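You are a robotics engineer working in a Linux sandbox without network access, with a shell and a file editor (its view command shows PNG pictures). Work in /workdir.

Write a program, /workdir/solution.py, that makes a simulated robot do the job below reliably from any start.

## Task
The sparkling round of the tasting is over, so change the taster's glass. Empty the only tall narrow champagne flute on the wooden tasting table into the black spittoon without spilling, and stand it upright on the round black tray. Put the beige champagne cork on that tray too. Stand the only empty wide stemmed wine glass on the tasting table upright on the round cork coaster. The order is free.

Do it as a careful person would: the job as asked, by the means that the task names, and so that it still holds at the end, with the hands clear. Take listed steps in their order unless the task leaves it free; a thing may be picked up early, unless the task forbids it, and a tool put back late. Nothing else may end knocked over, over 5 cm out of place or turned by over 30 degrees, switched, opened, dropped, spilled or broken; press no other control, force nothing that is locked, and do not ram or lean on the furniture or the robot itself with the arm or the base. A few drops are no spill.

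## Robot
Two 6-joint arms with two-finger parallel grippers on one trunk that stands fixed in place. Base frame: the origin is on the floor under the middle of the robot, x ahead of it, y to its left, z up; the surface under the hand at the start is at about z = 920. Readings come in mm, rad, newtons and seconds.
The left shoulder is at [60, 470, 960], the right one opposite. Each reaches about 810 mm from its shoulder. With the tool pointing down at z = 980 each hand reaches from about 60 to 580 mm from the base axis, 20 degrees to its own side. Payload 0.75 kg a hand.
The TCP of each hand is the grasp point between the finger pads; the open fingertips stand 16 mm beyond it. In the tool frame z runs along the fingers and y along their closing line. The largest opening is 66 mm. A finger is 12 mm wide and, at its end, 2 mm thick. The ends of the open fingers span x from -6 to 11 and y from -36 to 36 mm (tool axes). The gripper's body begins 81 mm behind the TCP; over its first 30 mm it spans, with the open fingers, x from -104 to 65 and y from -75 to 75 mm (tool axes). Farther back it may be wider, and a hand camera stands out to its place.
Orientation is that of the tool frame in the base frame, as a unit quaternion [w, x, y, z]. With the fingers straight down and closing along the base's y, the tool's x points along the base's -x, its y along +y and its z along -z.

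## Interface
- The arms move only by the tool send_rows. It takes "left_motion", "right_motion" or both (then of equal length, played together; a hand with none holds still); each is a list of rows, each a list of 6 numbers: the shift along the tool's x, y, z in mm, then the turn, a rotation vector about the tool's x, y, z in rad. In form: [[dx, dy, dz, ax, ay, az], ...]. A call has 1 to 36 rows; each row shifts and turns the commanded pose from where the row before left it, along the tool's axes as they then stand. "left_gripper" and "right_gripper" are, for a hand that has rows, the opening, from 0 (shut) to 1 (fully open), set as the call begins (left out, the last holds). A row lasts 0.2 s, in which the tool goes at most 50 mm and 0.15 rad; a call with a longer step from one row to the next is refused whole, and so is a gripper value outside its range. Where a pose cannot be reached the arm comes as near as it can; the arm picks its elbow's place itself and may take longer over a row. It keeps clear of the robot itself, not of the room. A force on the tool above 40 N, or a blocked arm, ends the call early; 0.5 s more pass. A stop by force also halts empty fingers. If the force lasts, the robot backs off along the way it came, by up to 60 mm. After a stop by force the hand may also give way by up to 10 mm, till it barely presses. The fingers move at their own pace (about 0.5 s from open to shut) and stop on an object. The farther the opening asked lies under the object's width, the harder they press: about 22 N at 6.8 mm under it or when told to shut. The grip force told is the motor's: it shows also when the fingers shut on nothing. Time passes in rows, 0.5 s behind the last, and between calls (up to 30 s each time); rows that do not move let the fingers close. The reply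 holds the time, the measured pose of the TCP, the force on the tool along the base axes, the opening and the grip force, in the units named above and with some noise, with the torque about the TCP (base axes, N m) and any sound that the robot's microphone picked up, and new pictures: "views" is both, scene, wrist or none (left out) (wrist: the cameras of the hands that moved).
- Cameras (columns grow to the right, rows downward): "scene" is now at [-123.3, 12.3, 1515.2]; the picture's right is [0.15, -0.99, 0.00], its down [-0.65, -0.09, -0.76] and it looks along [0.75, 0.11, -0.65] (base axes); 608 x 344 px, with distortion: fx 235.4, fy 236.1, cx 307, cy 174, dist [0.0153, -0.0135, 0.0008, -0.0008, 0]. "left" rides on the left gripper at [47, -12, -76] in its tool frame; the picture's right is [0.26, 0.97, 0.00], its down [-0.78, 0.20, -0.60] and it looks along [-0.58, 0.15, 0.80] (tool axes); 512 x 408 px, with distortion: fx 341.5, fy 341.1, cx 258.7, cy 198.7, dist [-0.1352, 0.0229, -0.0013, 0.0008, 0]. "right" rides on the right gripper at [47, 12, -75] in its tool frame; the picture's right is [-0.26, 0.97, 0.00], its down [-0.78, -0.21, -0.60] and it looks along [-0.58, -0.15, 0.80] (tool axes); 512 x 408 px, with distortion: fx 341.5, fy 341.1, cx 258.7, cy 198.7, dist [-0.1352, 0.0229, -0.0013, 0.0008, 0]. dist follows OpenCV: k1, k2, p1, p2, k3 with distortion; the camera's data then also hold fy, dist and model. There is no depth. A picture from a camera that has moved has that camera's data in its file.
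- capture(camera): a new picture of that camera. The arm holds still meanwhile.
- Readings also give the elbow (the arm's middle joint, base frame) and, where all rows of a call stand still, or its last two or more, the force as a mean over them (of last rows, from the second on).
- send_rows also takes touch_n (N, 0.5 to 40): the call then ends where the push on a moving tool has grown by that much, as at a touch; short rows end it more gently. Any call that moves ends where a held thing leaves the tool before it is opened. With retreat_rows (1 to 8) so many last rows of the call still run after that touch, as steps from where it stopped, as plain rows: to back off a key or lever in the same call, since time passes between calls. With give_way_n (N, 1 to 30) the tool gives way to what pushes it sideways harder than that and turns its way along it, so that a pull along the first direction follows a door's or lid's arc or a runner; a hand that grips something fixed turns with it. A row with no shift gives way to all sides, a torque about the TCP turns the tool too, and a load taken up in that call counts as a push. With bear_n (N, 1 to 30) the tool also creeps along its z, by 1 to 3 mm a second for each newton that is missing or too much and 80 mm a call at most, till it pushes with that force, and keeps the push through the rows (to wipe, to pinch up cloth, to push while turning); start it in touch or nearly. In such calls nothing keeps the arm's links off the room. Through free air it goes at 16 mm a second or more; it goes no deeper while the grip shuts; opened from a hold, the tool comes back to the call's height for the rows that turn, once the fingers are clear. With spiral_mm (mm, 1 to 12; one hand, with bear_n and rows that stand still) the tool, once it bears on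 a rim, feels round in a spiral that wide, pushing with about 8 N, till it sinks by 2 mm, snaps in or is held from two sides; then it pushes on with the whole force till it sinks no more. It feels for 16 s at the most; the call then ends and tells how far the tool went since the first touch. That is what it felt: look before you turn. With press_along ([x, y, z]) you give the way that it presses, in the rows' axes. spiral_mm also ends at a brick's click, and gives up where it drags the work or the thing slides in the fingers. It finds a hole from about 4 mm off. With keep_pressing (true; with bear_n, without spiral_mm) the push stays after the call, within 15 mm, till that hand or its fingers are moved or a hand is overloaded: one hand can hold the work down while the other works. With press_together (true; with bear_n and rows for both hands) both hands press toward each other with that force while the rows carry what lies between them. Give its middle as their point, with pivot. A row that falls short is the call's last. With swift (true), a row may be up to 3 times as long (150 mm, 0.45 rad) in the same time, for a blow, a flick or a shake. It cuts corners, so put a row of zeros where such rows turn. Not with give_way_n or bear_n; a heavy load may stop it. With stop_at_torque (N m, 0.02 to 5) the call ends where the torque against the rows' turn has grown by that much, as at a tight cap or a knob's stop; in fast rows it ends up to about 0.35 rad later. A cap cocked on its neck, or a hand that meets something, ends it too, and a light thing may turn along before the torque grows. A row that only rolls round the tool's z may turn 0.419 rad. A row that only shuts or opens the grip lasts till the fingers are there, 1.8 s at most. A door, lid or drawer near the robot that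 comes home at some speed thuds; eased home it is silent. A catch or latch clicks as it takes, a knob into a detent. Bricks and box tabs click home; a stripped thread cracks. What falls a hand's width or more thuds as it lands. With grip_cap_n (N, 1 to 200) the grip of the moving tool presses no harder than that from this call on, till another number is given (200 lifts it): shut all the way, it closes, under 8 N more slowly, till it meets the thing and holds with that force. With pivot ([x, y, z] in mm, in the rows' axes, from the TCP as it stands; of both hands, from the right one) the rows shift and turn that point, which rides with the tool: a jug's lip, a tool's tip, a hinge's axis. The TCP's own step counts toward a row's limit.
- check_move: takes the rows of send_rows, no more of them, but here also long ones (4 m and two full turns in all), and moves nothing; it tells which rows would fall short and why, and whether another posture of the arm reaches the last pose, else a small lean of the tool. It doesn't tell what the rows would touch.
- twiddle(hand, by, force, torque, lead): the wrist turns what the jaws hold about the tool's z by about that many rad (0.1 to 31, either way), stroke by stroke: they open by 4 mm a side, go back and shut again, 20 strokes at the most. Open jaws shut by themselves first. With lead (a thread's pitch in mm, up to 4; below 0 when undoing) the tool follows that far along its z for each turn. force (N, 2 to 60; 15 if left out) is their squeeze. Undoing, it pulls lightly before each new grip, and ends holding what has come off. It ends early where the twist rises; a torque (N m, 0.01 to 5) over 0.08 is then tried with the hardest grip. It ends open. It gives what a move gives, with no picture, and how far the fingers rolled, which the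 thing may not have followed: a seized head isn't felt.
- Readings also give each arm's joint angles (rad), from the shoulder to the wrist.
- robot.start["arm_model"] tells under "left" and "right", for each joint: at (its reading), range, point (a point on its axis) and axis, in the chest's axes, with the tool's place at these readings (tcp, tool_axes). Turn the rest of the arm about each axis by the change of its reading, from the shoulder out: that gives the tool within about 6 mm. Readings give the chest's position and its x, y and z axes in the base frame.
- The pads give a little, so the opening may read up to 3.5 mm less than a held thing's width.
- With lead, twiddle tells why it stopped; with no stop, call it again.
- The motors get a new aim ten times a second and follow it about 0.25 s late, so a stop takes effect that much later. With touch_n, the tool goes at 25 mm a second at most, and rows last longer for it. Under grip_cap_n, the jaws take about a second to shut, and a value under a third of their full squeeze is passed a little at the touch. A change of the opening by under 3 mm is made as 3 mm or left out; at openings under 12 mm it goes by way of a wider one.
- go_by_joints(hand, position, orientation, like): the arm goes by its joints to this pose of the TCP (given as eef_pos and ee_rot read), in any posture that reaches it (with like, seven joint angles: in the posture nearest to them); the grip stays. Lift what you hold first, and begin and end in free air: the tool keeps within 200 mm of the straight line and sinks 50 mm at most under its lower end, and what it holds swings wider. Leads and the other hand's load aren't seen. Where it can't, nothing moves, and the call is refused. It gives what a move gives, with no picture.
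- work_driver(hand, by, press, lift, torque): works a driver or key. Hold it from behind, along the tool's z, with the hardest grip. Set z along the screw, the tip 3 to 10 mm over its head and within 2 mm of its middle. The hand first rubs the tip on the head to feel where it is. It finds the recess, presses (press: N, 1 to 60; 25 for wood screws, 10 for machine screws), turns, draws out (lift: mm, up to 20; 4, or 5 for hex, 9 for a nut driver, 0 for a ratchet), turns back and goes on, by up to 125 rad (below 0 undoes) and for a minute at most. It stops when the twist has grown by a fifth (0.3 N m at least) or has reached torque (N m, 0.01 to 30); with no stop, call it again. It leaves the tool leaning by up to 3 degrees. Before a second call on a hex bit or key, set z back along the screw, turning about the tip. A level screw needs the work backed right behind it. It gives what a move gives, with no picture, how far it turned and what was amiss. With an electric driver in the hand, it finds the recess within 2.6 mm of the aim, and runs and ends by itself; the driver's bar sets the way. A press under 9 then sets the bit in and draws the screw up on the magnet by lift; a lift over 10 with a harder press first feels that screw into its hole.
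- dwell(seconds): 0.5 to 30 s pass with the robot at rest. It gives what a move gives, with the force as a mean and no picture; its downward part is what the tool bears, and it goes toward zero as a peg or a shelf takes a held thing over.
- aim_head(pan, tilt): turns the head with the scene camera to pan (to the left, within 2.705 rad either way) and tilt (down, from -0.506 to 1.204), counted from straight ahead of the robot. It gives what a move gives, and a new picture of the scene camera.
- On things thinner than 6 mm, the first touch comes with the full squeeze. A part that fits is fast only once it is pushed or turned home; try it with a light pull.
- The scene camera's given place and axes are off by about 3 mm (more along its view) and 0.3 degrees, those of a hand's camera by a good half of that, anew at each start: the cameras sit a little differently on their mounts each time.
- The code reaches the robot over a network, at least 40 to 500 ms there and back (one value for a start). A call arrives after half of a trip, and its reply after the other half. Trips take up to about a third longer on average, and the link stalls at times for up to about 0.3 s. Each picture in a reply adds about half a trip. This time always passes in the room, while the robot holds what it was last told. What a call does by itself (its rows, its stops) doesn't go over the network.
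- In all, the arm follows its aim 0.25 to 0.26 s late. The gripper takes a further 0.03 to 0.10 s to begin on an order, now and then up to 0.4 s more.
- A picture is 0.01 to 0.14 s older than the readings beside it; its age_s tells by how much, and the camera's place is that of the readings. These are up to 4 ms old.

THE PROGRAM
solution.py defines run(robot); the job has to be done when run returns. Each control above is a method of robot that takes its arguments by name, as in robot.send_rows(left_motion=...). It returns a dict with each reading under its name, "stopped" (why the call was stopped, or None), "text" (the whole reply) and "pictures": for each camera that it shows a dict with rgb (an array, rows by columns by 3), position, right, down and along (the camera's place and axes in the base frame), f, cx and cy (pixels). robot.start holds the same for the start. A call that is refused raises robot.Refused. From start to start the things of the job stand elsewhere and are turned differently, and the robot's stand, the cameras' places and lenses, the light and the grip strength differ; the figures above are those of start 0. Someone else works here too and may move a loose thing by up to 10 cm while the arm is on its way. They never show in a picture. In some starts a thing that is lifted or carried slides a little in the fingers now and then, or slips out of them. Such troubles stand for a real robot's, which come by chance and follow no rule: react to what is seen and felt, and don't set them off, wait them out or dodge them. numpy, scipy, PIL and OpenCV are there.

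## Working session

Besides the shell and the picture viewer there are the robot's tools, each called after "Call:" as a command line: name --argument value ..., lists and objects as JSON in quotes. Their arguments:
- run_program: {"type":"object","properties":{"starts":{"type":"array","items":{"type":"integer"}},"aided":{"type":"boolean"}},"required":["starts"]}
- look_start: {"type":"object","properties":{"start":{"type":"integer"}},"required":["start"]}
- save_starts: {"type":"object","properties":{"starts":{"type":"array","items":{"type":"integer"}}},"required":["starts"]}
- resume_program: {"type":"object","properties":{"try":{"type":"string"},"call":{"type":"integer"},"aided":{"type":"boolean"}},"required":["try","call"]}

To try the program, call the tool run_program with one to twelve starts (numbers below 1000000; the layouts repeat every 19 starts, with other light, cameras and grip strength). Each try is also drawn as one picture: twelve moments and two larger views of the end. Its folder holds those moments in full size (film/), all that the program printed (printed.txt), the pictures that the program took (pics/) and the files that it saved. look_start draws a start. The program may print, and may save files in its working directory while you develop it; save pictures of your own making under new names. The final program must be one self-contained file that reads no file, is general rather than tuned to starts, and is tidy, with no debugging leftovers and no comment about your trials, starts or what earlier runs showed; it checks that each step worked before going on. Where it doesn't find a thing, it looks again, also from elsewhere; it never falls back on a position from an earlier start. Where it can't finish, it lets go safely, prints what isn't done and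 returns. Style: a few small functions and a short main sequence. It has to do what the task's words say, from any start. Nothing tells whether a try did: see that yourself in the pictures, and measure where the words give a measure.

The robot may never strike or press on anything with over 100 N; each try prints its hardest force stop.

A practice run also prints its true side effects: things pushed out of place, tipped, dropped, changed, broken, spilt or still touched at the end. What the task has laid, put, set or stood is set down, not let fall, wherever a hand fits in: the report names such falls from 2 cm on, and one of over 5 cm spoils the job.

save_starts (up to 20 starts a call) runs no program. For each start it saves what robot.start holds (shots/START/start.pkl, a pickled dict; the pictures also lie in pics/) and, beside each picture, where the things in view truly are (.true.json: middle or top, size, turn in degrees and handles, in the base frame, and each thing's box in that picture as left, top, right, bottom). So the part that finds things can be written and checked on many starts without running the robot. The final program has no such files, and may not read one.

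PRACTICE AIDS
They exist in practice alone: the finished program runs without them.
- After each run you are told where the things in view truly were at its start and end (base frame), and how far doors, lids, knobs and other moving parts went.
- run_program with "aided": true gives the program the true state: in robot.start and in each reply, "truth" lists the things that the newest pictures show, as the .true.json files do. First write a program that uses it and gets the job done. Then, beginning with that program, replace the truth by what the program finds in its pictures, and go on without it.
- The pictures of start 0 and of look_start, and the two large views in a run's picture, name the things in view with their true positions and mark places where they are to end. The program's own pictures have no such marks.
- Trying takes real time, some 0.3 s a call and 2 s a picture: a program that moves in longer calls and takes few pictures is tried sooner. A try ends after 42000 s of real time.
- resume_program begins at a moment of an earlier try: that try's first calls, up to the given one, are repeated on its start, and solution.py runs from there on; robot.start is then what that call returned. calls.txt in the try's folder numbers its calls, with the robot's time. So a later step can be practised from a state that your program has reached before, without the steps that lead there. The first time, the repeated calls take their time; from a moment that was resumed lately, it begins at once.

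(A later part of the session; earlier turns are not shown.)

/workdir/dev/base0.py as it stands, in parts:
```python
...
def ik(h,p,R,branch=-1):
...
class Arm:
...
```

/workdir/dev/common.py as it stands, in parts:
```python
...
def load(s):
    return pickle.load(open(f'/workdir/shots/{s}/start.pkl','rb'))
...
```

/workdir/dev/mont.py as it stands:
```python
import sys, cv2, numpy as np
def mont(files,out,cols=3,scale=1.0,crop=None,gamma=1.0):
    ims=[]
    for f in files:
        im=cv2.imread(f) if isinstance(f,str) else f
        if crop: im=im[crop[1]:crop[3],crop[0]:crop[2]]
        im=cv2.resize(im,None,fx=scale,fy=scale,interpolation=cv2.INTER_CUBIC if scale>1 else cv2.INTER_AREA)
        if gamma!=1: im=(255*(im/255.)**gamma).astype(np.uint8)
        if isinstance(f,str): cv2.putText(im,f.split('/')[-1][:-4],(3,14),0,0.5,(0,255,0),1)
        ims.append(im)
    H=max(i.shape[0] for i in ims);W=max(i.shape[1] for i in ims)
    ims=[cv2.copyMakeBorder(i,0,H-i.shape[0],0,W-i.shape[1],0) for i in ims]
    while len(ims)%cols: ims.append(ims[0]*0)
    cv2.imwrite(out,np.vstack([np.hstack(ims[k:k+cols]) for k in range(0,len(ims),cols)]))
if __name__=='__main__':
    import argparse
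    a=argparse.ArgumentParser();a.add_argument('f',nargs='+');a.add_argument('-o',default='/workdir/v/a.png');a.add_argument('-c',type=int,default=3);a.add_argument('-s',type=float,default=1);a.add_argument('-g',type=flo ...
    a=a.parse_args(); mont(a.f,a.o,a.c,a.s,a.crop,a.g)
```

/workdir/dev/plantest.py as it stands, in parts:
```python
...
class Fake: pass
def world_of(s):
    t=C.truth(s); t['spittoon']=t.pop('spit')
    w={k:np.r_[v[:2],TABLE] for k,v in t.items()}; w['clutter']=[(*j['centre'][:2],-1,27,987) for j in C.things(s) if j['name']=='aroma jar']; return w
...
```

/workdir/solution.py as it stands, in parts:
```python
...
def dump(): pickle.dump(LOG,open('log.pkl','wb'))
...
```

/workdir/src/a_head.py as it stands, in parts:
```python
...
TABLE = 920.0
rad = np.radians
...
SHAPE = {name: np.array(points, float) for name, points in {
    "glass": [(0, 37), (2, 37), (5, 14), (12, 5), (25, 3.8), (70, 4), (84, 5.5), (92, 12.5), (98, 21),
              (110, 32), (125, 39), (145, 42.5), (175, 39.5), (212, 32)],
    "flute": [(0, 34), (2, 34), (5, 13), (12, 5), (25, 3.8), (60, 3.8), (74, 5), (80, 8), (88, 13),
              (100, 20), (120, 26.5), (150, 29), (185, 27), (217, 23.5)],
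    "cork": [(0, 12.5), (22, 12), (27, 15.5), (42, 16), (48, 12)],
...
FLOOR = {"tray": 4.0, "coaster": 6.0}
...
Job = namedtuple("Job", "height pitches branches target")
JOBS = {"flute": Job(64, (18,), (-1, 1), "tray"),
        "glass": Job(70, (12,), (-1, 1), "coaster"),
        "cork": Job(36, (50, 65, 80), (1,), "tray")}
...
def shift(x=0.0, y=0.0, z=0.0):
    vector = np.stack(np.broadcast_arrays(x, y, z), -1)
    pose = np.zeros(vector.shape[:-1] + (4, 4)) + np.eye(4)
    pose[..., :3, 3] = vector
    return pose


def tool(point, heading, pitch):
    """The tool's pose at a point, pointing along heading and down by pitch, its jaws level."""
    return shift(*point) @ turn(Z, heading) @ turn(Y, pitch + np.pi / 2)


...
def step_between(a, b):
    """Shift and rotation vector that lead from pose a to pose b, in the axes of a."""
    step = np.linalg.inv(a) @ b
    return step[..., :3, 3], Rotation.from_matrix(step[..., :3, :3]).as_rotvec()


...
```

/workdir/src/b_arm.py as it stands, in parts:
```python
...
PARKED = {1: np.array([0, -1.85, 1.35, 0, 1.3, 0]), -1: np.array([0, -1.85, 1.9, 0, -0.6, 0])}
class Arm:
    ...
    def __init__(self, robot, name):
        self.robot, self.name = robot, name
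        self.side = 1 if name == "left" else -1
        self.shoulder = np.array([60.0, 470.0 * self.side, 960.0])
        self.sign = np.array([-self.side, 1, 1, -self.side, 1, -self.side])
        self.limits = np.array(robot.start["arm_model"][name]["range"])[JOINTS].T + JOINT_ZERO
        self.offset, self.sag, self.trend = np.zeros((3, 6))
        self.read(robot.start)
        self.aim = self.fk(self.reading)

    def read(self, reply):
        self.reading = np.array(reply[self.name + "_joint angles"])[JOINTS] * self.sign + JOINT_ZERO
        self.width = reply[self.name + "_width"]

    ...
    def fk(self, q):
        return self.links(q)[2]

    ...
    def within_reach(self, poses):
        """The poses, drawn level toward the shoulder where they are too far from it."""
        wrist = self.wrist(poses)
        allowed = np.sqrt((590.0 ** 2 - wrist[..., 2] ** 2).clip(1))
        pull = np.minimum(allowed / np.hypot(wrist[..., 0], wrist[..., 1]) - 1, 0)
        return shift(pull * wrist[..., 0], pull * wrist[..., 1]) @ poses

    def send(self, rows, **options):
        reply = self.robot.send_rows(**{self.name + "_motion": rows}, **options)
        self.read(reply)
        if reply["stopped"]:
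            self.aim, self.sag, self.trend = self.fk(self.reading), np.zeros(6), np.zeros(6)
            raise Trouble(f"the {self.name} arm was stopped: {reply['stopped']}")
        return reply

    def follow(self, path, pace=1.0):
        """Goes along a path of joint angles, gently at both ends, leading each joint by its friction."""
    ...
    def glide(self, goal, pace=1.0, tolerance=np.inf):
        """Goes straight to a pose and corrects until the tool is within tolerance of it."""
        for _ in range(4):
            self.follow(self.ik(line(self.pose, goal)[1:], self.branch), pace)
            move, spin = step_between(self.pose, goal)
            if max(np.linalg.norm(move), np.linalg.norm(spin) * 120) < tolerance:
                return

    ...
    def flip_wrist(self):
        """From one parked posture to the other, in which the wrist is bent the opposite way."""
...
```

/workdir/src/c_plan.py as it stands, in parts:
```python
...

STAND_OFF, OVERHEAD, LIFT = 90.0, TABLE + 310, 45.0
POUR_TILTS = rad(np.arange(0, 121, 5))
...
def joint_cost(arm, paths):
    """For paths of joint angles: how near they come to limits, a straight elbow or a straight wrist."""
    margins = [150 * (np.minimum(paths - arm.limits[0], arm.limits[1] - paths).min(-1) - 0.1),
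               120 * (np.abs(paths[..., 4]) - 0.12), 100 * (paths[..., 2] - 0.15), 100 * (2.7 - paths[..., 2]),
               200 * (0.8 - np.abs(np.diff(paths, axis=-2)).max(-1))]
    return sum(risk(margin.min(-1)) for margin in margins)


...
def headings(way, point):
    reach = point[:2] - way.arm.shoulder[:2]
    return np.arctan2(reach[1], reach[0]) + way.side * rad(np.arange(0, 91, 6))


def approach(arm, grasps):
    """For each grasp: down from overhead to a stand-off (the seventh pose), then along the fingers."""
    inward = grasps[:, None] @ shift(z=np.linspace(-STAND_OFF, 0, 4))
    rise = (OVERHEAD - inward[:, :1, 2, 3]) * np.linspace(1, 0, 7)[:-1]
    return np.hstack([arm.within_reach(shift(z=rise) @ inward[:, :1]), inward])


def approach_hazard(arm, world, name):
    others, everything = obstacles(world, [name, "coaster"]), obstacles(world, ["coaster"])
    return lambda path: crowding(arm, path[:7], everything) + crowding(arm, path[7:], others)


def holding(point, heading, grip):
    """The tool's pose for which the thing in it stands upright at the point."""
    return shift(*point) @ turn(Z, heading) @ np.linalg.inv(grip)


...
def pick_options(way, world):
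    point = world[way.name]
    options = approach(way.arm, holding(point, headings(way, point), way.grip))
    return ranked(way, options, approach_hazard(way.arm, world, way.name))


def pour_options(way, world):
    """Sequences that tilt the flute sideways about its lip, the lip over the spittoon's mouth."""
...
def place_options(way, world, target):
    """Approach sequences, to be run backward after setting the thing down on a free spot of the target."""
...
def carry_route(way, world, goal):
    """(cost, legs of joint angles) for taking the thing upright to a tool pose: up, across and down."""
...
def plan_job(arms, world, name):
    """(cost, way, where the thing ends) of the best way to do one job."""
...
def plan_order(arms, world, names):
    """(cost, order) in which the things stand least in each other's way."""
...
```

```bash
cd /workdir; sed -i 's/(-1, 1),/(1,),/' src/a_head.py; python dev/plantest.py; cat > /tmp/t.py <<'E'
import sys; sys.path.insert(0,'/workdir/dev')
from plantest import *
r=Fake(); r.start=C.load(4); arm=Arm(r,'left'); w=world_of(4)
grip=np.linalg.inv(tool((-2,0,70),0,rad(12)))
for side in (1,-1):
  way=Way('glass',arm,1,side,grip)
  H=headings(way,w['coaster']); P=arm.ik(approach(arm,holding(w['coaster'],H,grip)),1)
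  for h,p in zip(H[::2],P[::2]): print(side,np.degrees(h).round(),np.degrees(p[[0,6,9]]).round().tolist(),joint_cost(arm,p))
print(np.degrees(arm.limits))
E
python /tmp/t.py
```

```text
0 1.28 2s | glass l b1 s1 pick 0.06 c0.09 place 0.05 | flute l b1 s1 pick 0.05 c0.80 pour 0.70 c0.84 place 0.30 | cork r b1 s-1 pick 0.02 c0.06 place 0.09
1 1.65 1s | glass l b1 s-1 pick 0.03 c0.06 place 0.04 | cork r b1 s-1 pick 0.07 c0.12 place 0.05 | flute l b1 s1 pick 0.06 c1.03 pour 1.12 c1.05 place 0.29
2 1.04 4s | cork l b1 s1 pick 0.01 c0.08 place 0.05 | flute l b1 s1 pick 0.02 c0.70 pour 0.55 c0.79 place 0.26 | glass l b1 s1 pick 0.03 c0.07 place 0.11
3 0.30 4s | flute r b1 s-1 pick 0.02 c0.19 pour 0.01 c0.12 place 0.12 | glass l b1 s1 pick 0.02 c0.05 place 0.03 | cork r b1 s-1 pick 0.01 c0.06 place 0.09
4 inf 2s | flute l b1 s1 pick 0.02 c0.41 pour 0.54 c0.51 place 0.25 | glass NONE | cork r b1 s-1 pick 0.01 c0.06 place 0.10
5 1.34 2s | glass l b1 s-1 pick 0.03 c0.05 place 0.03 | cork r b1 s-1 pick 0.02 c0.10 place 0.01 | flute l b1 s1 pick 0.15 cinf pour 0.82 cinf place 0.29
6 0.34 3s | flute r b1 s-1 pick 0.01 c0.16 pour 0.01 c0.14 place 0.15 | glass l b1 s1 pick 0.02 c0.04 place 0.02 | cork r b1 s-1 pick 0.06 c0.08 place 0.06
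7 0.89 2s | glass l b1 s1 pick 0.03 c0.05 place 0.04 | cork r b1 s-1 pick 0.01 c0.06 place 0.05 | flute l b1 s1 pick 0.05 c0.38 pour 0.31 c0.54 place 0.40
8 0.33 6s | flute r b1 s-1 pick 0.02 c0.18 pour 0.04 c0.14 place 0.12 | glass l b1 s1 pick 0.03 c0.05 place 0.02 | cork r b1 s-1 pick 0.00 c0.06 place 0.09
9 0.55 4s | flute r b1 s-1 pick 0.01 c0.16 pour 0.01 c0.11 place 0.13 | glass l b1 s1 pick 0.02 c0.04 place 0.02 | cork r b1 s1 pick 0.09 c0.10 place 0.26
10 1.03 2s | flute l b1 s1 pick 0.02 c0.63 pour 0.48 c0.70 place 0.22 | cork l b1 s-1 pick 0.07 c0.08 place 0.13 | glass l b1 s1 pick 0.08 c0.07 place 0.03
11 0.38 4s | flute r b1 s-1 pick 0.08 c0.21 pour 0.01 c0.11 place 0.12 | glass l b1 s1 pick 0.04 c0.05 place 0.04 | cork r b1 s-1 pick 0.00 c0.06 place 0.09
12 0.75 4s | flute l b1 s-1 pick 0.10 c0.19 pour 0.15 c0.22 place 0.33 | glass l b1 s1 pick 0.03 c0.05 place 0.03 | cork r b1 s1 pick 0.02 c0.10 place 0.08
13 0.37 5s | flute r b1 s-1 pick 0.01 c0.17 pour 0.01 c0.14 place 0.15 | glass l b1 s1 pick 0.03 c0.05 place 0.02 | cork r b1 s-1 pick 0.06 c0.06 place 0.08
14 0.78 3s | flute l b1 s-1 pick 0.07 c0.14 pour 0.05 c0.26 place 0.39 | glass l b1 s1 pick 0.03 c0.08 place 0.10 | cork r b1 s1 pick 0.05 c0.10 place 0.09
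15 0.84 4s | glass l b1 s-1 pick 0.07 c0.11 place 0.04 | cork r b1 s-1 pick 0.01 c0.06 place 0.05 | flute l b1 s1 pick 0.02 c0.46 pour 0.28 c0.52 place 0.35
16 1.02 3s | glass l b1 s-1 pick 0.03 c0.10 place 0.35 | flute l b1 s1 pick 0.16 c0.27 pour 0.22 c0.33 place 0.15 | cork l b1 s1 pick 0.00 c0.07 place 0.12
17 1.46 3s | glass l b1 s-1 pick 0.05 c0.09 place 0.18 | cork r b1 s-1 pick 0.07 c0.14 place 0.05 | flute l b1 s1 pick 0.04 c0.96 pour 0.73 c1.03 place 0.35
18 0.35 5s | flute r b1 s1 pick 0.09 c0.11 pour 0.00 c0.16 place 0.12 | glass l b1 s1 pick 0.02 c0.05 place 0.02 | cork r b1 s1 pick 0.00 c0.06 place 0.09
1 -20.0 [[160.0, -141.0, 118.0, -180.0, 169.0, 0.0], [160.0, -144.0, 161.0, -0.0, 151.0, 180.0], [-20.0, -133.0, 163.0, 180.0, 18.0, -180.0]] inf
1 -8.0 [[-139.0, -135.0, 117.0, 90.0, 132.0, -76.0], [-139.0, -130.0, 159.0, 57.0, 117.0, -132.0], [-58.0, -124.0, 161.0, 107.0, 51.0, -129.0]] inf
1 4.0 [[-117.0, -125.0, 113.0, 83.0, 122.0, -83.0], [-117.0, -111.0, 152.0, 60.0, 104.0, -138.0], [-71.0, -110.0, 156.0, 93.0, 70.0, -135.0]] inf
1 16.0 [[-105.0, -115.0, 108.0, 80.0, 121.0, -90.0], [-105.0, -98.0, 143.0, 59.0, 102.0, -142.0], [-73.0, -99.0, 149.0, 83.0, 80.0, -140.0]] inf
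1 28.0 [[-95.0, -105.0, 102.0, 78.0, 123.0, -94.0], [-95.0, -88.0, 134.0, 57.0, 103.0, -143.0], [-72.0, -90.0, 141.0, 75.0, 87.0, -142.0]] inf
1 40.0 [[-87.0, -96.0, 94.0, 76.0, 126.0, -97.0], [-87.0, -80.0, 124.0, 54.0, 106.0, -144.0], [-69.0, -83.0, 134.0, 68.0, 92.0, -143.0]] inf
1 52.0 [[-80.0, -87.0, 86.0, 75.0, 131.0, -99.0], [-80.0, -72.0, 115.0, 51.0, 110.0, -144.0], [-66.0, -77.0, 126.0, 61.0, 98.0, -144.0]] inf
1 64.0 [[-73.0, -79.0, 77.0, 75.0, 136.0, -99.0], [-73.0, -66.0, 105.0, 48.0, 115.0, -144.0], [-61.0, -72.0, 119.0, 56.0, 103.0, -145.0]] inf
-1 -20.0 [[160.0, -141.0, 118.0, -180.0, 169.0, 0.0], [160.0, -144.0, 161.0, -0.0, 151.0, 180.0], [-20.0, -133.0, 163.0, 180.0, 18.0, -180.0]] inf
-1 -32.0 [[98.0, -135.0, 117.0, -90.0, 132.0, 76.0], [98.0, -130.0, 159.0, -57.0, 117.0, 132.0], [17.0, -124.0, 161.0, -107.0, 51.0, 129.0]] inf
-1 -44.0 [[76.0, -125.0, 113.0, -83.0, 122.0, 83.0], [76.0, -111.0, 152.0, -60.0, 104.0, 138.0], [30.0, -110.0, 156.0, -93.0, 70.0, 135.0]] inf
-1 -56.0 [[64.0, -115.0, 108.0, -80.0, 121.0, 90.0], [64.0, -98.0, 143.0, -59.0, 102.0, 142.0], [33.0, -99.0, 149.0, -83.0, 80.0, 140.0]] inf
-1 -68.0 [[55.0, -105.0, 102.0, -78.0, 123.0, 94.0], [55.0, -88.0, 134.0, -57.0, 103.0, 143.0], [32.0, -90.0, 141.0, -75.0, 87.0, 142.0]] inf
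-1 -80.0 [[47.0, -96.0, 94.0, -76.0, 126.0, 97.0], [47.0, -80.0, 124.0, -54.0, 106.0, 144.0], [29.0, -83.0, 134.0, -68.0, 92.0, 143.0]] inf
-1 -92.0 [[39.0, -87.0, 86.0, -75.0, 131.0, 99.0], [39.0, -72.0, 115.0, -51.0, 110.0, 144.0], [25.0, -77.0, 126.0, -61.0, 98.0, 144.0]] inf
-1 -104.0 [[32.0, -79.0, 77.0, -75.0, 136.0, 99.0], [32.0, -66.0, 105.0, -48.0, 115.0, 144.0], [21.0, -72.0, 119.0, -56.0, 103.0, 145.0]] inf
[[-175.   -182.77   -9.23 -175.   -105.   -175.  ]
 [ 175.     -8.77  166.77  175.    126.    175.  ]]
```

```bash
cd /workdir/src; python - <<'E'
s=open('a_head.py').read()
s=s.replace('(18,), (1,),','(18,), (1, -1),').replace('(12,), (1,),','(12,), (1, -1),')
open('a_head.py','w').write(s)
s=open('c_plan.py').read()
old=s[s.index('def approach(arm'):s.index('def approach_hazard')]
new='''def approach(way, grasps):
    """For each grasp: down from overhead to a stand-off (the seventh pose), then along the fingers."""
    arm, inward = way.arm, grasps[:, None] @ shift(z=np.linspace(-STAND_OFF, 0, 4))
    rise = (OVERHEAD - inward[:, :1, 2, 3]) * np.linspace(1, 0, 7)[:-1]
    column = arm.ik(arm.within_reach(shift(z=rise) @ inward[:, :1]), way.branch)
    column[..., 4] = column[..., 4].clip(*arm.limits[:, 4] + [0.3, -0.3])
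    return np.hstack([arm.fk(column), inward])


'''
s=s.replace(old,new).replace('approach(way.arm, holding','approach(way, holding').replace('= 90.0, TABLE + 310','= 85.0, TABLE + 310')
open('c_plan.py','w').write(s)
E
cat > d_view.py <<'E'
# ---------------------------------------------------------------- pictures and calibration

class View:
    """A picture with its camera; a hand's camera is placed by that arm's calibration."""

    def __init__(self, picture, arm=None):
        self.rgb, self.arm = np.asarray(picture["rgb"], np.uint8), arm
        self.lens = np.array([[picture["f"], 0, picture["cx"]], [0, picture["fy"], picture["cy"]], [0, 0, 1]])
        self.distortion = np.array(picture["dist"], float)
        self.mount = np.eye(4)
        self.mount[:3] = np.transpose([picture[key] for key in ("right", "down", "along", "position")])
        if arm:
            self.reading = arm.reading
            self.mount = np.linalg.inv(arm.fk(arm.reading)) @ self.mount

    @property
    def pose(self):
        return self.arm.fk(self.reading + self.arm.offset) @ self.mount if self.arm else self.mount

    def project(self, points):
        """Pixels of the points; those that lie behind the camera or far to its side get (-99, -99)."""
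        pose = self.pose
        x, y, z = np.moveaxis((points - pose[:3, 3]) @ pose[:3, :3], -1, 0)
        x, y = x / z.clip(1), y / z.clip(1)
        (k1, k2, p1, p2, _), rr = self.distortion, x * x + y * y
        scale = 1 + k1 * rr + k2 * rr * rr + 2 * (p1 * y + p2 * x)
        pixels = np.stack([x * scale + p2 * rr, y * scale + p1 * rr], -1) * np.diag(self.lens)[:2] + self.lens[:2, 2]
        return np.where((rr < 3)[..., None], pixels, -99)

    def straight_edges(self):
        """Straight edges as pairs of unit rays to their ends, in the camera's axes, and their lengths."""
        grey = (255 * (cv2.cvtColor(self.rgb, cv2.COLOR_RGB2GRAY) / 255) ** 0.6).astype(np.uint8)
        found = cv2.createLineSegmentDetector().detect(cv2.undistort(grey, self.lens, self.distortion))[0]
        ends = np.zeros((0, 2, 2)) if found is None else found.reshape(-1, 2, 2)
        lengths = np.linalg.norm(ends[:, 0] - ends[:, 1], axis=1)
        rays = np.dstack([ends, np.ones((len(ends), 2))]) @ np.linalg.inv(self.lens).T
        return unit(rays)[lengths > 18], lengths[lengths > 18]


def unit(vectors):
    return vectors / np.linalg.norm(vectors, axis=-1, keepdims=True)


def calibrate(arm):
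    """Finds the joint offsets for which the edges in the arm's pictures run along the room's axes."""
    prior = np.diag(rad([0.7, 0.4, 0.4, 3, 3, 3]) ** -2.0)
    arm.offset = np.zeros(6)
    for slack in np.geomspace(0.06, 0.004, 24):
        normal, gradient = prior.copy(), prior @ arm.offset
        for view, rays, lengths in arm.edges:
            rays = rays @ view.pose[:3, :3].T
            planes = unit(np.cross(rays[:, 0], rays[:, 1]))
            gain = 1 / np.sqrt(1 - unit(rays.sum(1)) ** 2).clip(0.25)
            axis = np.abs(planes * gain).argmin(1)
            gain = np.choose(axis, gain.T)
            miss, slope = np.choose(axis, planes.T) * gain, np.cross(planes, np.eye(3)[axis]) * gain[:, None]
            noise = np.hypot(slack, 0.35 / lengths)
            weight = 1 / (noise + miss ** 2 / (4 * noise)) ** 2
            evidence = slope.T @ (slope * weight[:, None])
            discount = np.linalg.inv(np.eye(3) + evidence * rad(0.35) ** 2)
            q = view.reading + arm.offset
            axes = step_between(arm.fk(q), arm.fk(q + 1e-4 * np.eye(6)))[1] @ arm.fk(q)[:3, :3].T / 1e-4
            normal += axes @ discount @ evidence @ axes.T
            gradient += axes @ discount @ slope.T @ (weight * miss)
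        arm.offset = arm.offset - np.linalg.solve(normal, gradient)


def hand_view(arm):
    """Takes a picture with the hand's camera, and refines the arm's calibration by it."""
    view = View(arm.send([[0.0] * 6], views="wrist")["pictures"][arm.name], arm)
    arm.edges.append((view, *view.straight_edges()))
    calibrate(arm)
    return view


E
sed -i 's/        self.read(robot.start)/        self.edges = []\n        self.read(robot.start)/' b_arm.py
cd /workdir; python dev/plantest.py 4 16; cat > dev/caltest.py <<'E'
import sys,time,pickle; sys.path.insert(0,'/workdir/dev')
import common as C
exec(''.join(open(f'/workdir/src/{f}.py').read() for f in ('a_head','b_arm','c_plan','d_view')))
class Fake: pass
for run,s in (('003_start9',9),('003_start18',18)):
    ba=pickle.load(open(f'/workdir/runs/{run}/ba.pkl','rb'))
    r=Fake(); r.start=C.load(s); arms={h:Arm(r,h) for h in('left','right')}
    for h,r0,c2,wt,dt in ba:
        a=arms[h]; a.read(r0); v=View(r0['pictures'][h],a); a.edges.append((v,*v.straight_edges())); t=time.time(); calibrate(a); t=time.time()-t
        p,R=C.pose(r0,h); F=a.fk(a.reading)
        Rt=np.column_stack([c2['right'],c2['down'],c2['along']])
        print(h,'off',np.degrees(a.offset),'err',np.degrees(Rotation.from_matrix(v.pose[:3,:3]@Rt.T).as_rotvec()),'dp',(v.pose[:3,3]-c2['position']).round(1),'fk',(F[:3,3]-p).round(1),'%.2f'%t)
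E
python dev/caltest.py
```

```text
4 0.90 6s | flute l b-1 s-1 pick 0.05 c0.33 pour 0.15 c0.40 place 0.40 | glass l b1 s1 pick 0.04 c0.06 place 0.12 | cork l b1 s1 pick 0.00 c0.06 place 0.13
16 0.60 6s | flute l b-1 s1 pick 0.14 c0.19 pour 0.02 c0.13 place 0.15 | glass l b1 s-1 pick 0.04 c0.05 place 0.12 | cork l b1 s1 pick 0.00 c0.07 place 0.12
left off [0.01 0.01 0.01 1.86 0.77 2.74] err [ 0.1   0.24 -0.27] dp [-0.3 -1.4 -0.7] fk [-0.  -0.  -0.6] 0.01
left off [0.14 0.01 0.01 1.45 0.33 3.31] err [-0.05 -0.27 -0.01] dp [ 1.  -0.2  0.2] fk [ 0.3  0.1 -0.2] 0.03
left off [0.13 0.01 0.01 1.44 0.3  3.31] err [-0.05 -0.3   0.02] dp [0.2 0.8 0.2] fk [-0.2 -0.8 -0.2] 0.04
left off [0.11 0.01 0.01 1.58 0.45 3.1 ] err [-0.04 -0.13 -0.02] dp [-0.3  1.2 -0.2] fk [0.2 0.2 0.4] 0.05
left off [-0.04  0.01  0.01  1.34  0.52  3.24] err [ 0.04 -0.01  0.01] dp [ 0.7  1.1 -1.1] fk [ 0.2  0.2 -0.6] 0.06
left off [0.01 0.01 0.01 1.34 0.44 3.32] err [-0.01 -0.12 -0.05] dp [ 0.7 -0.3 -0.5] fk [ 0.4  0.1 -0.1] 0.07
left off [0.01 0.09 0.09 1.26 0.24 3.45] err [-0.11  0.16  0.06] dp [1.  0.4 0.5] fk [ 0.4 -0.   0. ] 0.09
left off [0.02 0.09 0.09 1.3  0.19 3.47] err [-0.07  0.03  0.03] dp [0.3 1.2 0.3] fk [ 0.5 -0.  -0.4] 0.10
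left off [0.04 0.11 0.11 1.37 0.13 3.46] err [-0.06  0.01  0.09] dp [1.2 0.6 0.8] fk [ 0.1  0.1 -0.2] 0.11
left off [0.05 0.19 0.19 1.47 0.03 3.29] err [ 0.11 -0.09 -0.32] dp [-2.1  0.1 -3.9] fk [ 0.1 -0.2  0.5] 0.12
left off [ 0.08  0.25  0.25  1.68 -0.05  3.09] err [ 0.14  0.08 -0.38] dp [-3.4  1.5 -4.4] fk [ 0.2 -0.1 -0.4] 0.13
left off [ 0.07  0.26  0.26  1.62 -0.04  3.1 ] err [ 0.21  0.11 -0.37] dp [-2.7  0.7 -4.4] fk [-0.1 -0.8  0.1] 0.15
left off [ 0.07  0.26  0.26  1.61 -0.03  3.09] err [ 0.03 -0.05 -0.09] dp [ 0.3 -0.4 -2.1] fk [ 0.2 -0.3  0.2] 0.16
right off [-0.06  0.01  0.01  0.69  0.42  0.15] err [ 0.3  -0.3  -0.46] dp [4.1 1.8 0.6] fk [0.5 0.3 0.7] 0.01
right off [-0.06 -0.   -0.    0.62  0.01 -0.3 ] err [ 0.21 -0.98 -0.26] dp [2.8 0.1 1. ] fk [ 0.2  0.1 -0.1] 0.02
right off [-0.07 -0.   -0.    0.65  0.07 -0.22] err [ 0.21 -0.87 -0.39] dp [ 1.4 -1.7  0.6] fk [ 0.2 -0.1 -0.2] 0.04
right off [-0.09  0.    0.    0.14  0.36  0.25] err [ 0.1  -0.55 -0.17] dp [-0.2 -2.   0.2] fk [ 0.1 -0.1 -0.6] 0.05
right off [-0.3   0.    0.   -0.33  0.48  0.67] err [-0.01 -0.22 -0.04] dp [ 2.1 -2.2 -2.9] fk [-0.3  0.4 -0.6] 0.06
right off [-0.29  0.    0.   -0.34  0.46  0.65] err [ 0.06 -0.41 -0.06] dp [ 2.7 -0.6 -0.5] fk [ 0.3 -0.2 -0.2] 0.07
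right off [-0.22 -0.03 -0.03 -0.3   0.59  0.62] err [ 0.06  0.03 -0.37] dp [-0.3 -3.4  1.3] fk [ 0.2  0.3 -0.2] 0.08
right off [-0.28 -0.02 -0.02 -0.39  0.51  0.67] err [-0.06 -0.18 -0.66] dp [-15.3  -0.7   3.5] fk [-0.1 -0.   0.2] 0.09
right off [-0.26 -0.03 -0.03 -0.39  0.53  0.67] err [ 0.06 -0.08 -0.46] dp [ 0.8 -3.5  1.3] fk [ 0.1 -0.2 -0.5] 0.11
right off [-0.27  0.01  0.01 -0.38  0.49  0.73] err [-0.12 -0.39  0.35] dp [-1.5  1.7 -1. ] fk [-0.1 -0.2 -0.2] 0.12
right off [-0.28  0.01  0.01 -0.34  0.53  0.74] err [ 0.   -0.41  0.21] dp [-3.1 -1.  -0.2] fk [ 0.1  0.5 -0.5] 0.13
right off [-0.28  0.01  0.01 -0.33  0.53  0.75] err [-0.16 -0.3   0.27] dp [-1.6  1.5 -0.6] fk [0.1 0.5 0.3] 0.14
right off [-0.24  0.02  0.02 -0.33  0.53  0.76] err [ 0.05 -0.29 -0.11] dp [ 2.9 -0.2 -0.1] fk [ 0.5  0.  -0. ] 0.16
left off [-0.09  0.03  0.03  0.7   1.39 -0.22] err [-0.02  0.1  -0.1 ] dp [ 0.6 -1.1 -0.8] fk [ 0.2  0.  -0.4] 0.01
left off [-0.06  0.03  0.03  0.66  1.35 -0.12] err [ 0.01  0.02 -0.05] dp [-0.6  0.1 -0.9] fk [ 0.2 -0.3  0.3] 0.03
left off [-0.11  0.03  0.03  0.84  1.47 -0.2 ] err [ 0.14  0.06 -0.18] dp [-2.1  0.5 -1. ] fk [ 0.5  0.  -0.2] 0.04
left off [-0.11  0.03  0.03  0.94  1.52 -0.3 ] err [ 0.16  0.08 -0.19] dp [-2.7  0.7 -1.2] fk [-0.1 -0.4 -0.1] 0.05
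left off [-0.21  0.03  0.03  0.83  1.56 -0.18] err [ 0.27  0.29 -0.14] dp [-2.3 -0.  -1.7] fk [ 0.3  0.  -0.2] 0.06
left off [-0.11  0.03  0.03  0.85  1.36 -0.03] err [ 0.13 -0.08 -0.33] dp [-0.7 -0.4 -1.3] fk [ 0.  -0.4 -0.1] 0.07
left off [-0.13 -0.05 -0.05  0.84  1.6  -0.12] err [ 0.2  -0.07 -0.05] dp [-0.2 -0.3 -0.3] fk [ 0.5 -0.  -0. ] 0.09
left off [-0.18 -0.07 -0.07  0.79  1.69 -0.09] err [ 0.2   0.01 -0.1 ] dp [-3.6  0.1 -0. ] fk [ 0.6 -0.1  0. ] 0.10
left off [-0.21 -0.1  -0.1   0.71  1.76 -0.04] err [ 0.2   0.04 -0.16] dp [-0.4 -0.6  0. ] fk [ 0.  -0.3  0.1] 0.11
left off [-0.17 -0.06 -0.06  0.73  1.71 -0.15] err [ 0.07  0.11 -0.24] dp [-1.5 -1.6 -1.2] fk [-0.3  0.2 -0.9] 0.12
left off [-0.16 -0.03 -0.03  0.76  1.67 -0.22] err [ 0.09  0.17 -0.22] dp [-3.8  0.4 -0.8] fk [ 0. -0.  0.] 0.14
left off [-0.14 -0.05 -0.05  0.69  1.7  -0.2 ] err [ 0.05  0.2  -0.13] dp [-0.8 -2.4 -1.2] fk [-0.1 -0.3 -0.3] 0.15
left off [-0.11 -0.06 -0.06  0.71  1.67 -0.19] err [ 0.14  0.16 -0.13] dp [-0.4 -0.8 -0. ] fk [ 0.2 -0.2 -0.5] 0.16
right off [ 0.4  -0.01 -0.01 -4.12 -0.87 -0.06] err [ 0.18 -1.24 -0.36] dp [-0.3  1.2  2. ] fk [ 0.5 -0.1 -0.2] 0.01
right off [ 0.47 -0.   -0.   -4.38 -0.69  0.1 ] err [ 0.   -1.13 -0.15] dp [0.  1.6 0.8] fk [ 0.1 -0.1 -0.9] 0.02
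right off [ 0.43 -0.   -0.   -4.29 -0.67  0.07] err [ 0.02 -1.12 -0.23] dp [1.2 1.7 0.9] fk [-0.1  0.5  0.4] 0.04
right off [ 0.43 -0.   -0.   -4.34 -0.66  0.08] err [ 0.04 -1.1  -0.24] dp [1.6 1.6 0.8] fk [0.3 0.4 0.4] 0.05
right off [ 0.75 -0.   -0.   -3.78 -0.45 -0.14] err [-0.01 -0.77  0.07] dp [-0.2  1.9  1.5] fk [ 0.2  0.1 -0.2] 0.06
right off [ 0.84  0.    0.   -3.72 -0.38 -0.12] err [-0.04 -0.73 -0.11] dp [-1.1  2.4  0.8] fk [0.5 0.1 0.6] 0.07
right off [ 0.84 -0.23 -0.23 -3.97  0.19  0.23] err [-0.14 -0.33 -0.32] dp [-1.9  2.6  3.3] fk [ 0.3  0.6 -0.3] 0.09
right off [ 0.93 -0.3  -0.3  -3.91  0.4   0.24] err [-0.09 -0.22 -0.14] dp [-0.7  3.6  3.2] fk [0.  0.2 0.2] 0.10
right off [ 0.92 -0.31 -0.31 -3.91  0.43  0.27] err [-0.01 -0.14 -0.14] dp [-2.7  3.3  3.9] fk [ 0.3  0.1 -0.4] 0.11
right off [ 0.87 -0.16 -0.16 -4.13  0.28  0.63] err [ 0.09 -0.1  -0.01] dp [-2.3  2.4 -0.1] fk [-0.1  0.1 -0.8] 0.12
right off [ 0.86 -0.12 -0.12 -4.24  0.24  0.73] err [0.06 0.   0.06] dp [-2.2  3.3 -0.4] fk [ 0.2 -0.1 -0.3] 0.13
right off [ 0.87 -0.13 -0.13 -4.21  0.24  0.7 ] err [0.03 0.02 0.03] dp [-2.7  2.1  0.1] fk [ 0.   0.2 -0.4] 0.15
right off [ 0.88 -0.13 -0.13 -4.23  0.24  0.7 ] err [ 0.01 -0.2  -0.06] dp [-2.7  2.9  1.8] fk [ 0.3  0.3 -0. ] 0.16
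```

```bash
cd /workdir; python dev/mont.py shots/0/pics/000_left.png shots/0/pics/000_right.png runs/003_start9/pics/003_left.png runs/003_start9/pics/011_left.png runs/003_start9/pics/013_left.png runs/003_start9/pics/046_right.png -c 3
```

```text
(no output)
```

View /workdir/v/a.png

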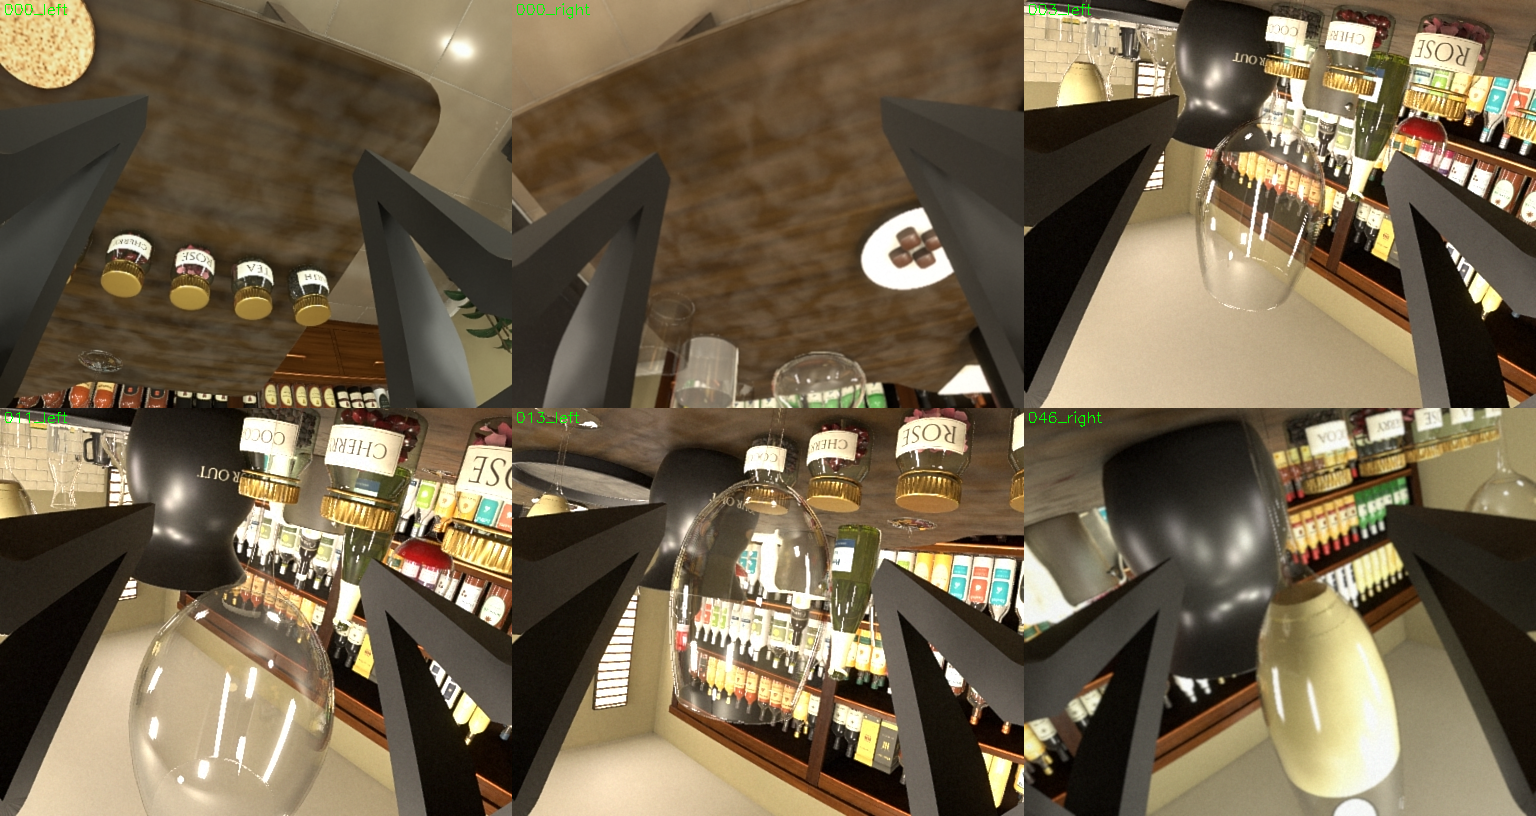

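```bash
cd /workdir/src; cat > ../dev/aided_jobs.py <<'E'
import pickle
np.set_printoptions(precision=1, suppress=True, linewidth=200)
KEY={'champagne flute':'flute','spittoon':'spittoon','round tray':'tray','champagne cork':'cork','white wine glass':'glass','coaster':'coaster'}
LOG=[]; TRUTH={}
class Tap:
    def __init__(s,robot): s.robot=robot; s.start=robot.start; s.Refused=robot.Refused; s.tag='start'; s.note('start',{},robot.start)
    def note(s,name,kw,r):
        for t in r.get('truth',[]):
            if t['name'] in KEY: TRUTH[KEY[t['name']]]=t
        LOG.append((s.tag,name,kw,r))
    def __getattr__(s,name):
        def f(**kw):
            r=getattr(s.robot,name)(**kw); s.note(name,kw,r); return r
        return f
def tw(name): t=TRUTH[name]; return np.r_[t['centre'][:2],t['foot_top_z'][0]]
def survey(robot,world,tag):
    robot.tag=tag; robot.aim_head(pan=0.1,tilt=0.7)
    for n in SHAPE:
        if n in world and np.linalg.norm(tw(n)[:2]-world[n][:2])>12 and not n in world.get('held',''): print('   moved',n,world[n],tw(n))
        world[n]=tw(n)
def show(arm,tag,name):
    arm.robot.tag=tag; v=hand_view(arm); r=LOG[-1][3]; t=TRUTH[name]; h=arm.name
    print(len(LOG)-1,tag,r['clock'],'tcp',arm.pose[:3,3],'true',tw(name),'tilt',t['tilt'],'w',arm.width,r[h+'_grip_force'],'F',r[h+'_wrist_force'],'off',np.degrees(arm.offset),'sag',arm.sag*1e3)
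def swing(arm,goal): arm.follow(np.linspace(arm.joints,goal,30)[1:])
def park(arm,branch):
    swing(arm,PARKED[arm.branch])
    if arm.branch!=branch: arm.flip_wrist()
def looks(arm):
    s=arm.side
    arm.glide(shift(z=100)@arm.pose)
    for i,(p,h,pt) in enumerate((((330,400*s,1285),-35,80),((380,300*s,1330),-60,45),((290,250*s,1280),5,72))):
        swing(arm,arm.ik(tool(p,rad(h*s),rad(pt)),1)); arm.robot.tag=f'look{i}'; hand_view(arm)
    print(arm.name,np.degrees(arm.offset)); park(arm,1)
def carry(way,world,options,key):
    best=min(((c+r[0],r[1],o) for c,o in options[:6] for r in [carry_route(way,world,key(o))]),key=lambda x:x[0])
    print('   carry cost %.2f'%best[0])
    for leg in best[1]:
        if np.abs(leg[-1]-leg[0]).max()>0.01: way.arm.follow(leg,0.6)
    return best[2]
def set_down(arm,goal):
    arm.glide(shift(z=14)@goal,0.4,1.5); lag=0;o=[]
    for i in range(12):
        z=arm.pose[2,3]; aim=goal.copy(); aim[2,3]=z-3; arm.glide(aim,0.4); drop=z-arm.pose[2,3]; lag=max(0,lag+2.2-drop)
        o.append((round(float(arm.pose[2,3]-goal[2,3]),1),LOG[-1][3][arm.name+'_wrist_force'][2]))
        if lag>4: break
    print('   down',o)
def job(robot,arms,world,name):
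    cost,way,_=plan_job(arms,world,name); arm=way.arm
    print('==',name,arm.name,way.branch,way.side,'%.2f'%cost)
    park(arm,way.branch)
    for _ in range(3):
        poses=pick_options(way,world)[0][1]; path=arm.ik(poses,way.branch); old=world[name]
        swing(arm,path[0]); survey(robot,world,name+' over')
        if np.linalg.norm(old-world[name])<10: break
    arm.follow(path[:7]); arm.glide(poses[6],tolerance=2); show(arm,name+' standoff',name)
    arm.glide(poses[-1]@shift(z=-45),.5,2); show(arm,name+' near',name)
    goal=shift(*(tw(name)-world[name]))@poses[-1]
    arm.glide(goal,.5,1.5); show(arm,name+' at',name)
    arm.grip(0); show(arm,name+' shut',name)
    arm.glide(shift(z=LIFT)@goal,.4); show(arm,name+' lifted',name)
    world['held']=name
    if name=='flute':
        poses=carry(way,world,pour_options(way,world),lambda o:o[0]); arm.glide(poses[0],.5,3); show(arm,'before pour',name); survey(robot,world,'before pour')
        path=arm.ik(poses,way.branch)
        arm.follow(path[:9],.6); arm.glide(poses[8],.5,2)
        for a,b in ((9,12),(12,14),(14,16),(16,19),(19,25)):
            arm.follow(path[a:b],.3); robot.tag=f'pour{5*b-5}'; r=arm.send([[0.]*6],views='both')
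            print('   pour',5*b-5,TRUTH['flute'],'miss',step_between(arm.pose,poses[b-1])[0],np.degrees(step_between(arm.pose,poses[b-1])[1]),arm.width)
        arm.send([[0.]*6]*8); arm.follow(path[::-1],.7); show(arm,'poured',name)
    poses=carry(way,world,place_options(way,world,JOBS[name].target),lambda o:shift(z=LIFT-FLOOR[JOBS[name].target])@o[-1])
    survey(robot,world,name+' over target'); show(arm,name+' above',name)
    set_down(arm,poses[-1]); show(arm,name+' down',name)
    arm.grip(1); arm.glide(poses[6],.5); show(arm,name+' released',name); print('   wanted',(poses[-1]@way.grip)[:3,3])
    arm.follow(arm.ik(poses[6::-1],way.branch)); park(arm,arm.branch); world['held']=''; survey(robot,world,name+' done')
def run(robot):
    robot=Tap(robot)
    try:
        arms=[Arm(robot,'left'),Arm(robot,'right')]
        for a in arms: looks(a)
        world={'clutter':[(*t['centre'][:2],-1,27,987) for t in robot.start['truth'] if t['name']=='aroma jar']}
        survey(robot,world,'survey')
        for n in plan_order(arms,world,list(JOBS))[1]: job(robot,arms,world,n)
    except Trouble as e: print('TROUBLE',e); print(LOG[-1][3]['text'][:400])
    finally: pickle.dump(LOG,open('log.pkl','wb'))
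E
cat a_head.py b_arm.py c_plan.py d_view.py ../dev/aided_jobs.py > ../solution.py
```

```text
(no output)
```

Call:
run_program --starts '[0]' --aided true

```text
start 0: the program crashed; ended at 49 s after 19 calls; force stops 0; side effects: none; picture: runs/008_start0/film.png
truly, at the start (base frame, mm): champagne flute middle [394.0, 142.0, 1028.0], turned -23.0 degrees; spittoon middle [641.0, 201.0, 1003.0], turned 77.0 degrees; round tray middle [491.0, -110.0, 932.0], turned -90.0 degrees; champagne cork middle [303.0, 19.0, 944.0], turned -179.0 degrees; white wine glass middle [487.0, 303.0, 1026.0], turned 10.0 degrees; coaster middle [348.0, 303.0, 923.0], turned 174.0 degrees; jar lid middle [582.0, 489.0, 981.0], turned -94.0 degrees; jar lid middle [578.0, 411.0, 981.0], turned -87.0 degrees; jar lid middle [584.0, 567.0, 981.0], turned -92.0 degrees; aroma jar middle [582.0, 489.0, 952.0], turned -94.0 degrees; aroma jar middle [578.0, 411.0, 952.0], turned -87.0 degrees; jar lid middle [580.0, 333.0, 981.0], turned -96.0 degrees; aroma jar middle [584.0, 567.0, 952.0], turned -92.0 degrees; dark chocolate middle [577.0, -379.0, 933.0], turned -157.0 degrees; jar lid middle [582.0, 645.0, 981.0], turned -101.0 degrees; aroma jar middle [580.0, 333.0, 952.0], turned -96.0 degrees
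truly, at the end (base frame, mm): champagne flute middle [394.0, 142.0, 1028.0], turned -23.0 degrees; spittoon middle [641.0, 201.0, 1003.0], turned 77.0 degrees; round tray middle [491.0, -110.0, 932.0], turned -90.0 degrees; champagne cork middle [303.0, 19.0, 944.0], turned -179.0 degrees; white wine glass middle [487.0, 303.0, 1026.0], turned 10.0 degrees; coaster middle [348.0, 303.0, 923.0], turned 174.0 degrees; jar lid middle [582.0, 489.0, 981.0], turned -94.0 degrees; jar lid middle [578.0, 411.0, 981.0], turned -87.0 degrees; jar lid middle [584.0, 567.0, 981.0], turned -92.0 degrees; aroma jar middle [582.0, 489.0, 952.0], turned -94.0 degrees; aroma jar middle [578.0, 411.0, 952.0], turned -87.0 degrees; dark chocolate middle [577.0, -379.0, 933.0], turned -157.0 degrees; aroma jar middle [584.0, 567.0, 952.0], turned -92.0 degrees; jar lid middle [582.0, 645.0, 981.0], turned -101.0 degrees; dark chocolate middle [607.0, -391.0, 933.0], turned -66.0 degrees; aroma jar middle [580.0, 333.0, 952.0], turned -96.0 degrees
truly, parts that move: right table drawer slides from 0 (shut) to 340 (open) mm: 0 at the start, 0 to 0 on the way, 0 at the end
left [-0.5  0.1  0.1  3.2  0.8 -1.8]
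right [-0.4 -0.1 -0.1  0.3 -0.1  3.3]
== flute left -1 1 0.39
Traceback (most recent call last):
  File "solution.py", line 541, in run
    for n in plan_order(arms,world,list(JOBS))[1]: job(robot,arms,world,n)
                                                   ~~~^^^^^^^^^^^^^^^^^^^^
  File "solution.py", line 509, in job
    park(arm,way.branch)
    ~~~~^^^^^^^^^^^^^^^^
  File "solution.py", line 486, in park
    if arm.branch!=branch: arm.flip_wrist()
                           ~~~~~~~~~~~~~~^^
  File "solution.py", line 200, in flip_wrist
    self.read(self.robot.go_by_joints(
              ~~~~~~~~~~~~~~~~~~~~~~~^
  File "solution.py", line 472, in f
    r=getattr(s.robot,name)(**kw); s.note(name,kw,r); return r
Refused: it found no way there; nothing moved
```

```bash
cd /workdir/src; python - <<'E'
s=open('../dev/aided_jobs.py').read()
s=s.replace("    if arm.branch!=branch: arm.flip_wrist()","    if arm.branch!=branch: swing(arm,PARKED[branch]); print('   flip',arm.joints*57.3,arm.sag*1e3)")
open('../dev/aided_jobs.py','w').write(s)
E
cat a_head.py b_arm.py c_plan.py d_view.py ../dev/aided_jobs.py > ../solution.py
```

```text
(no output)
```

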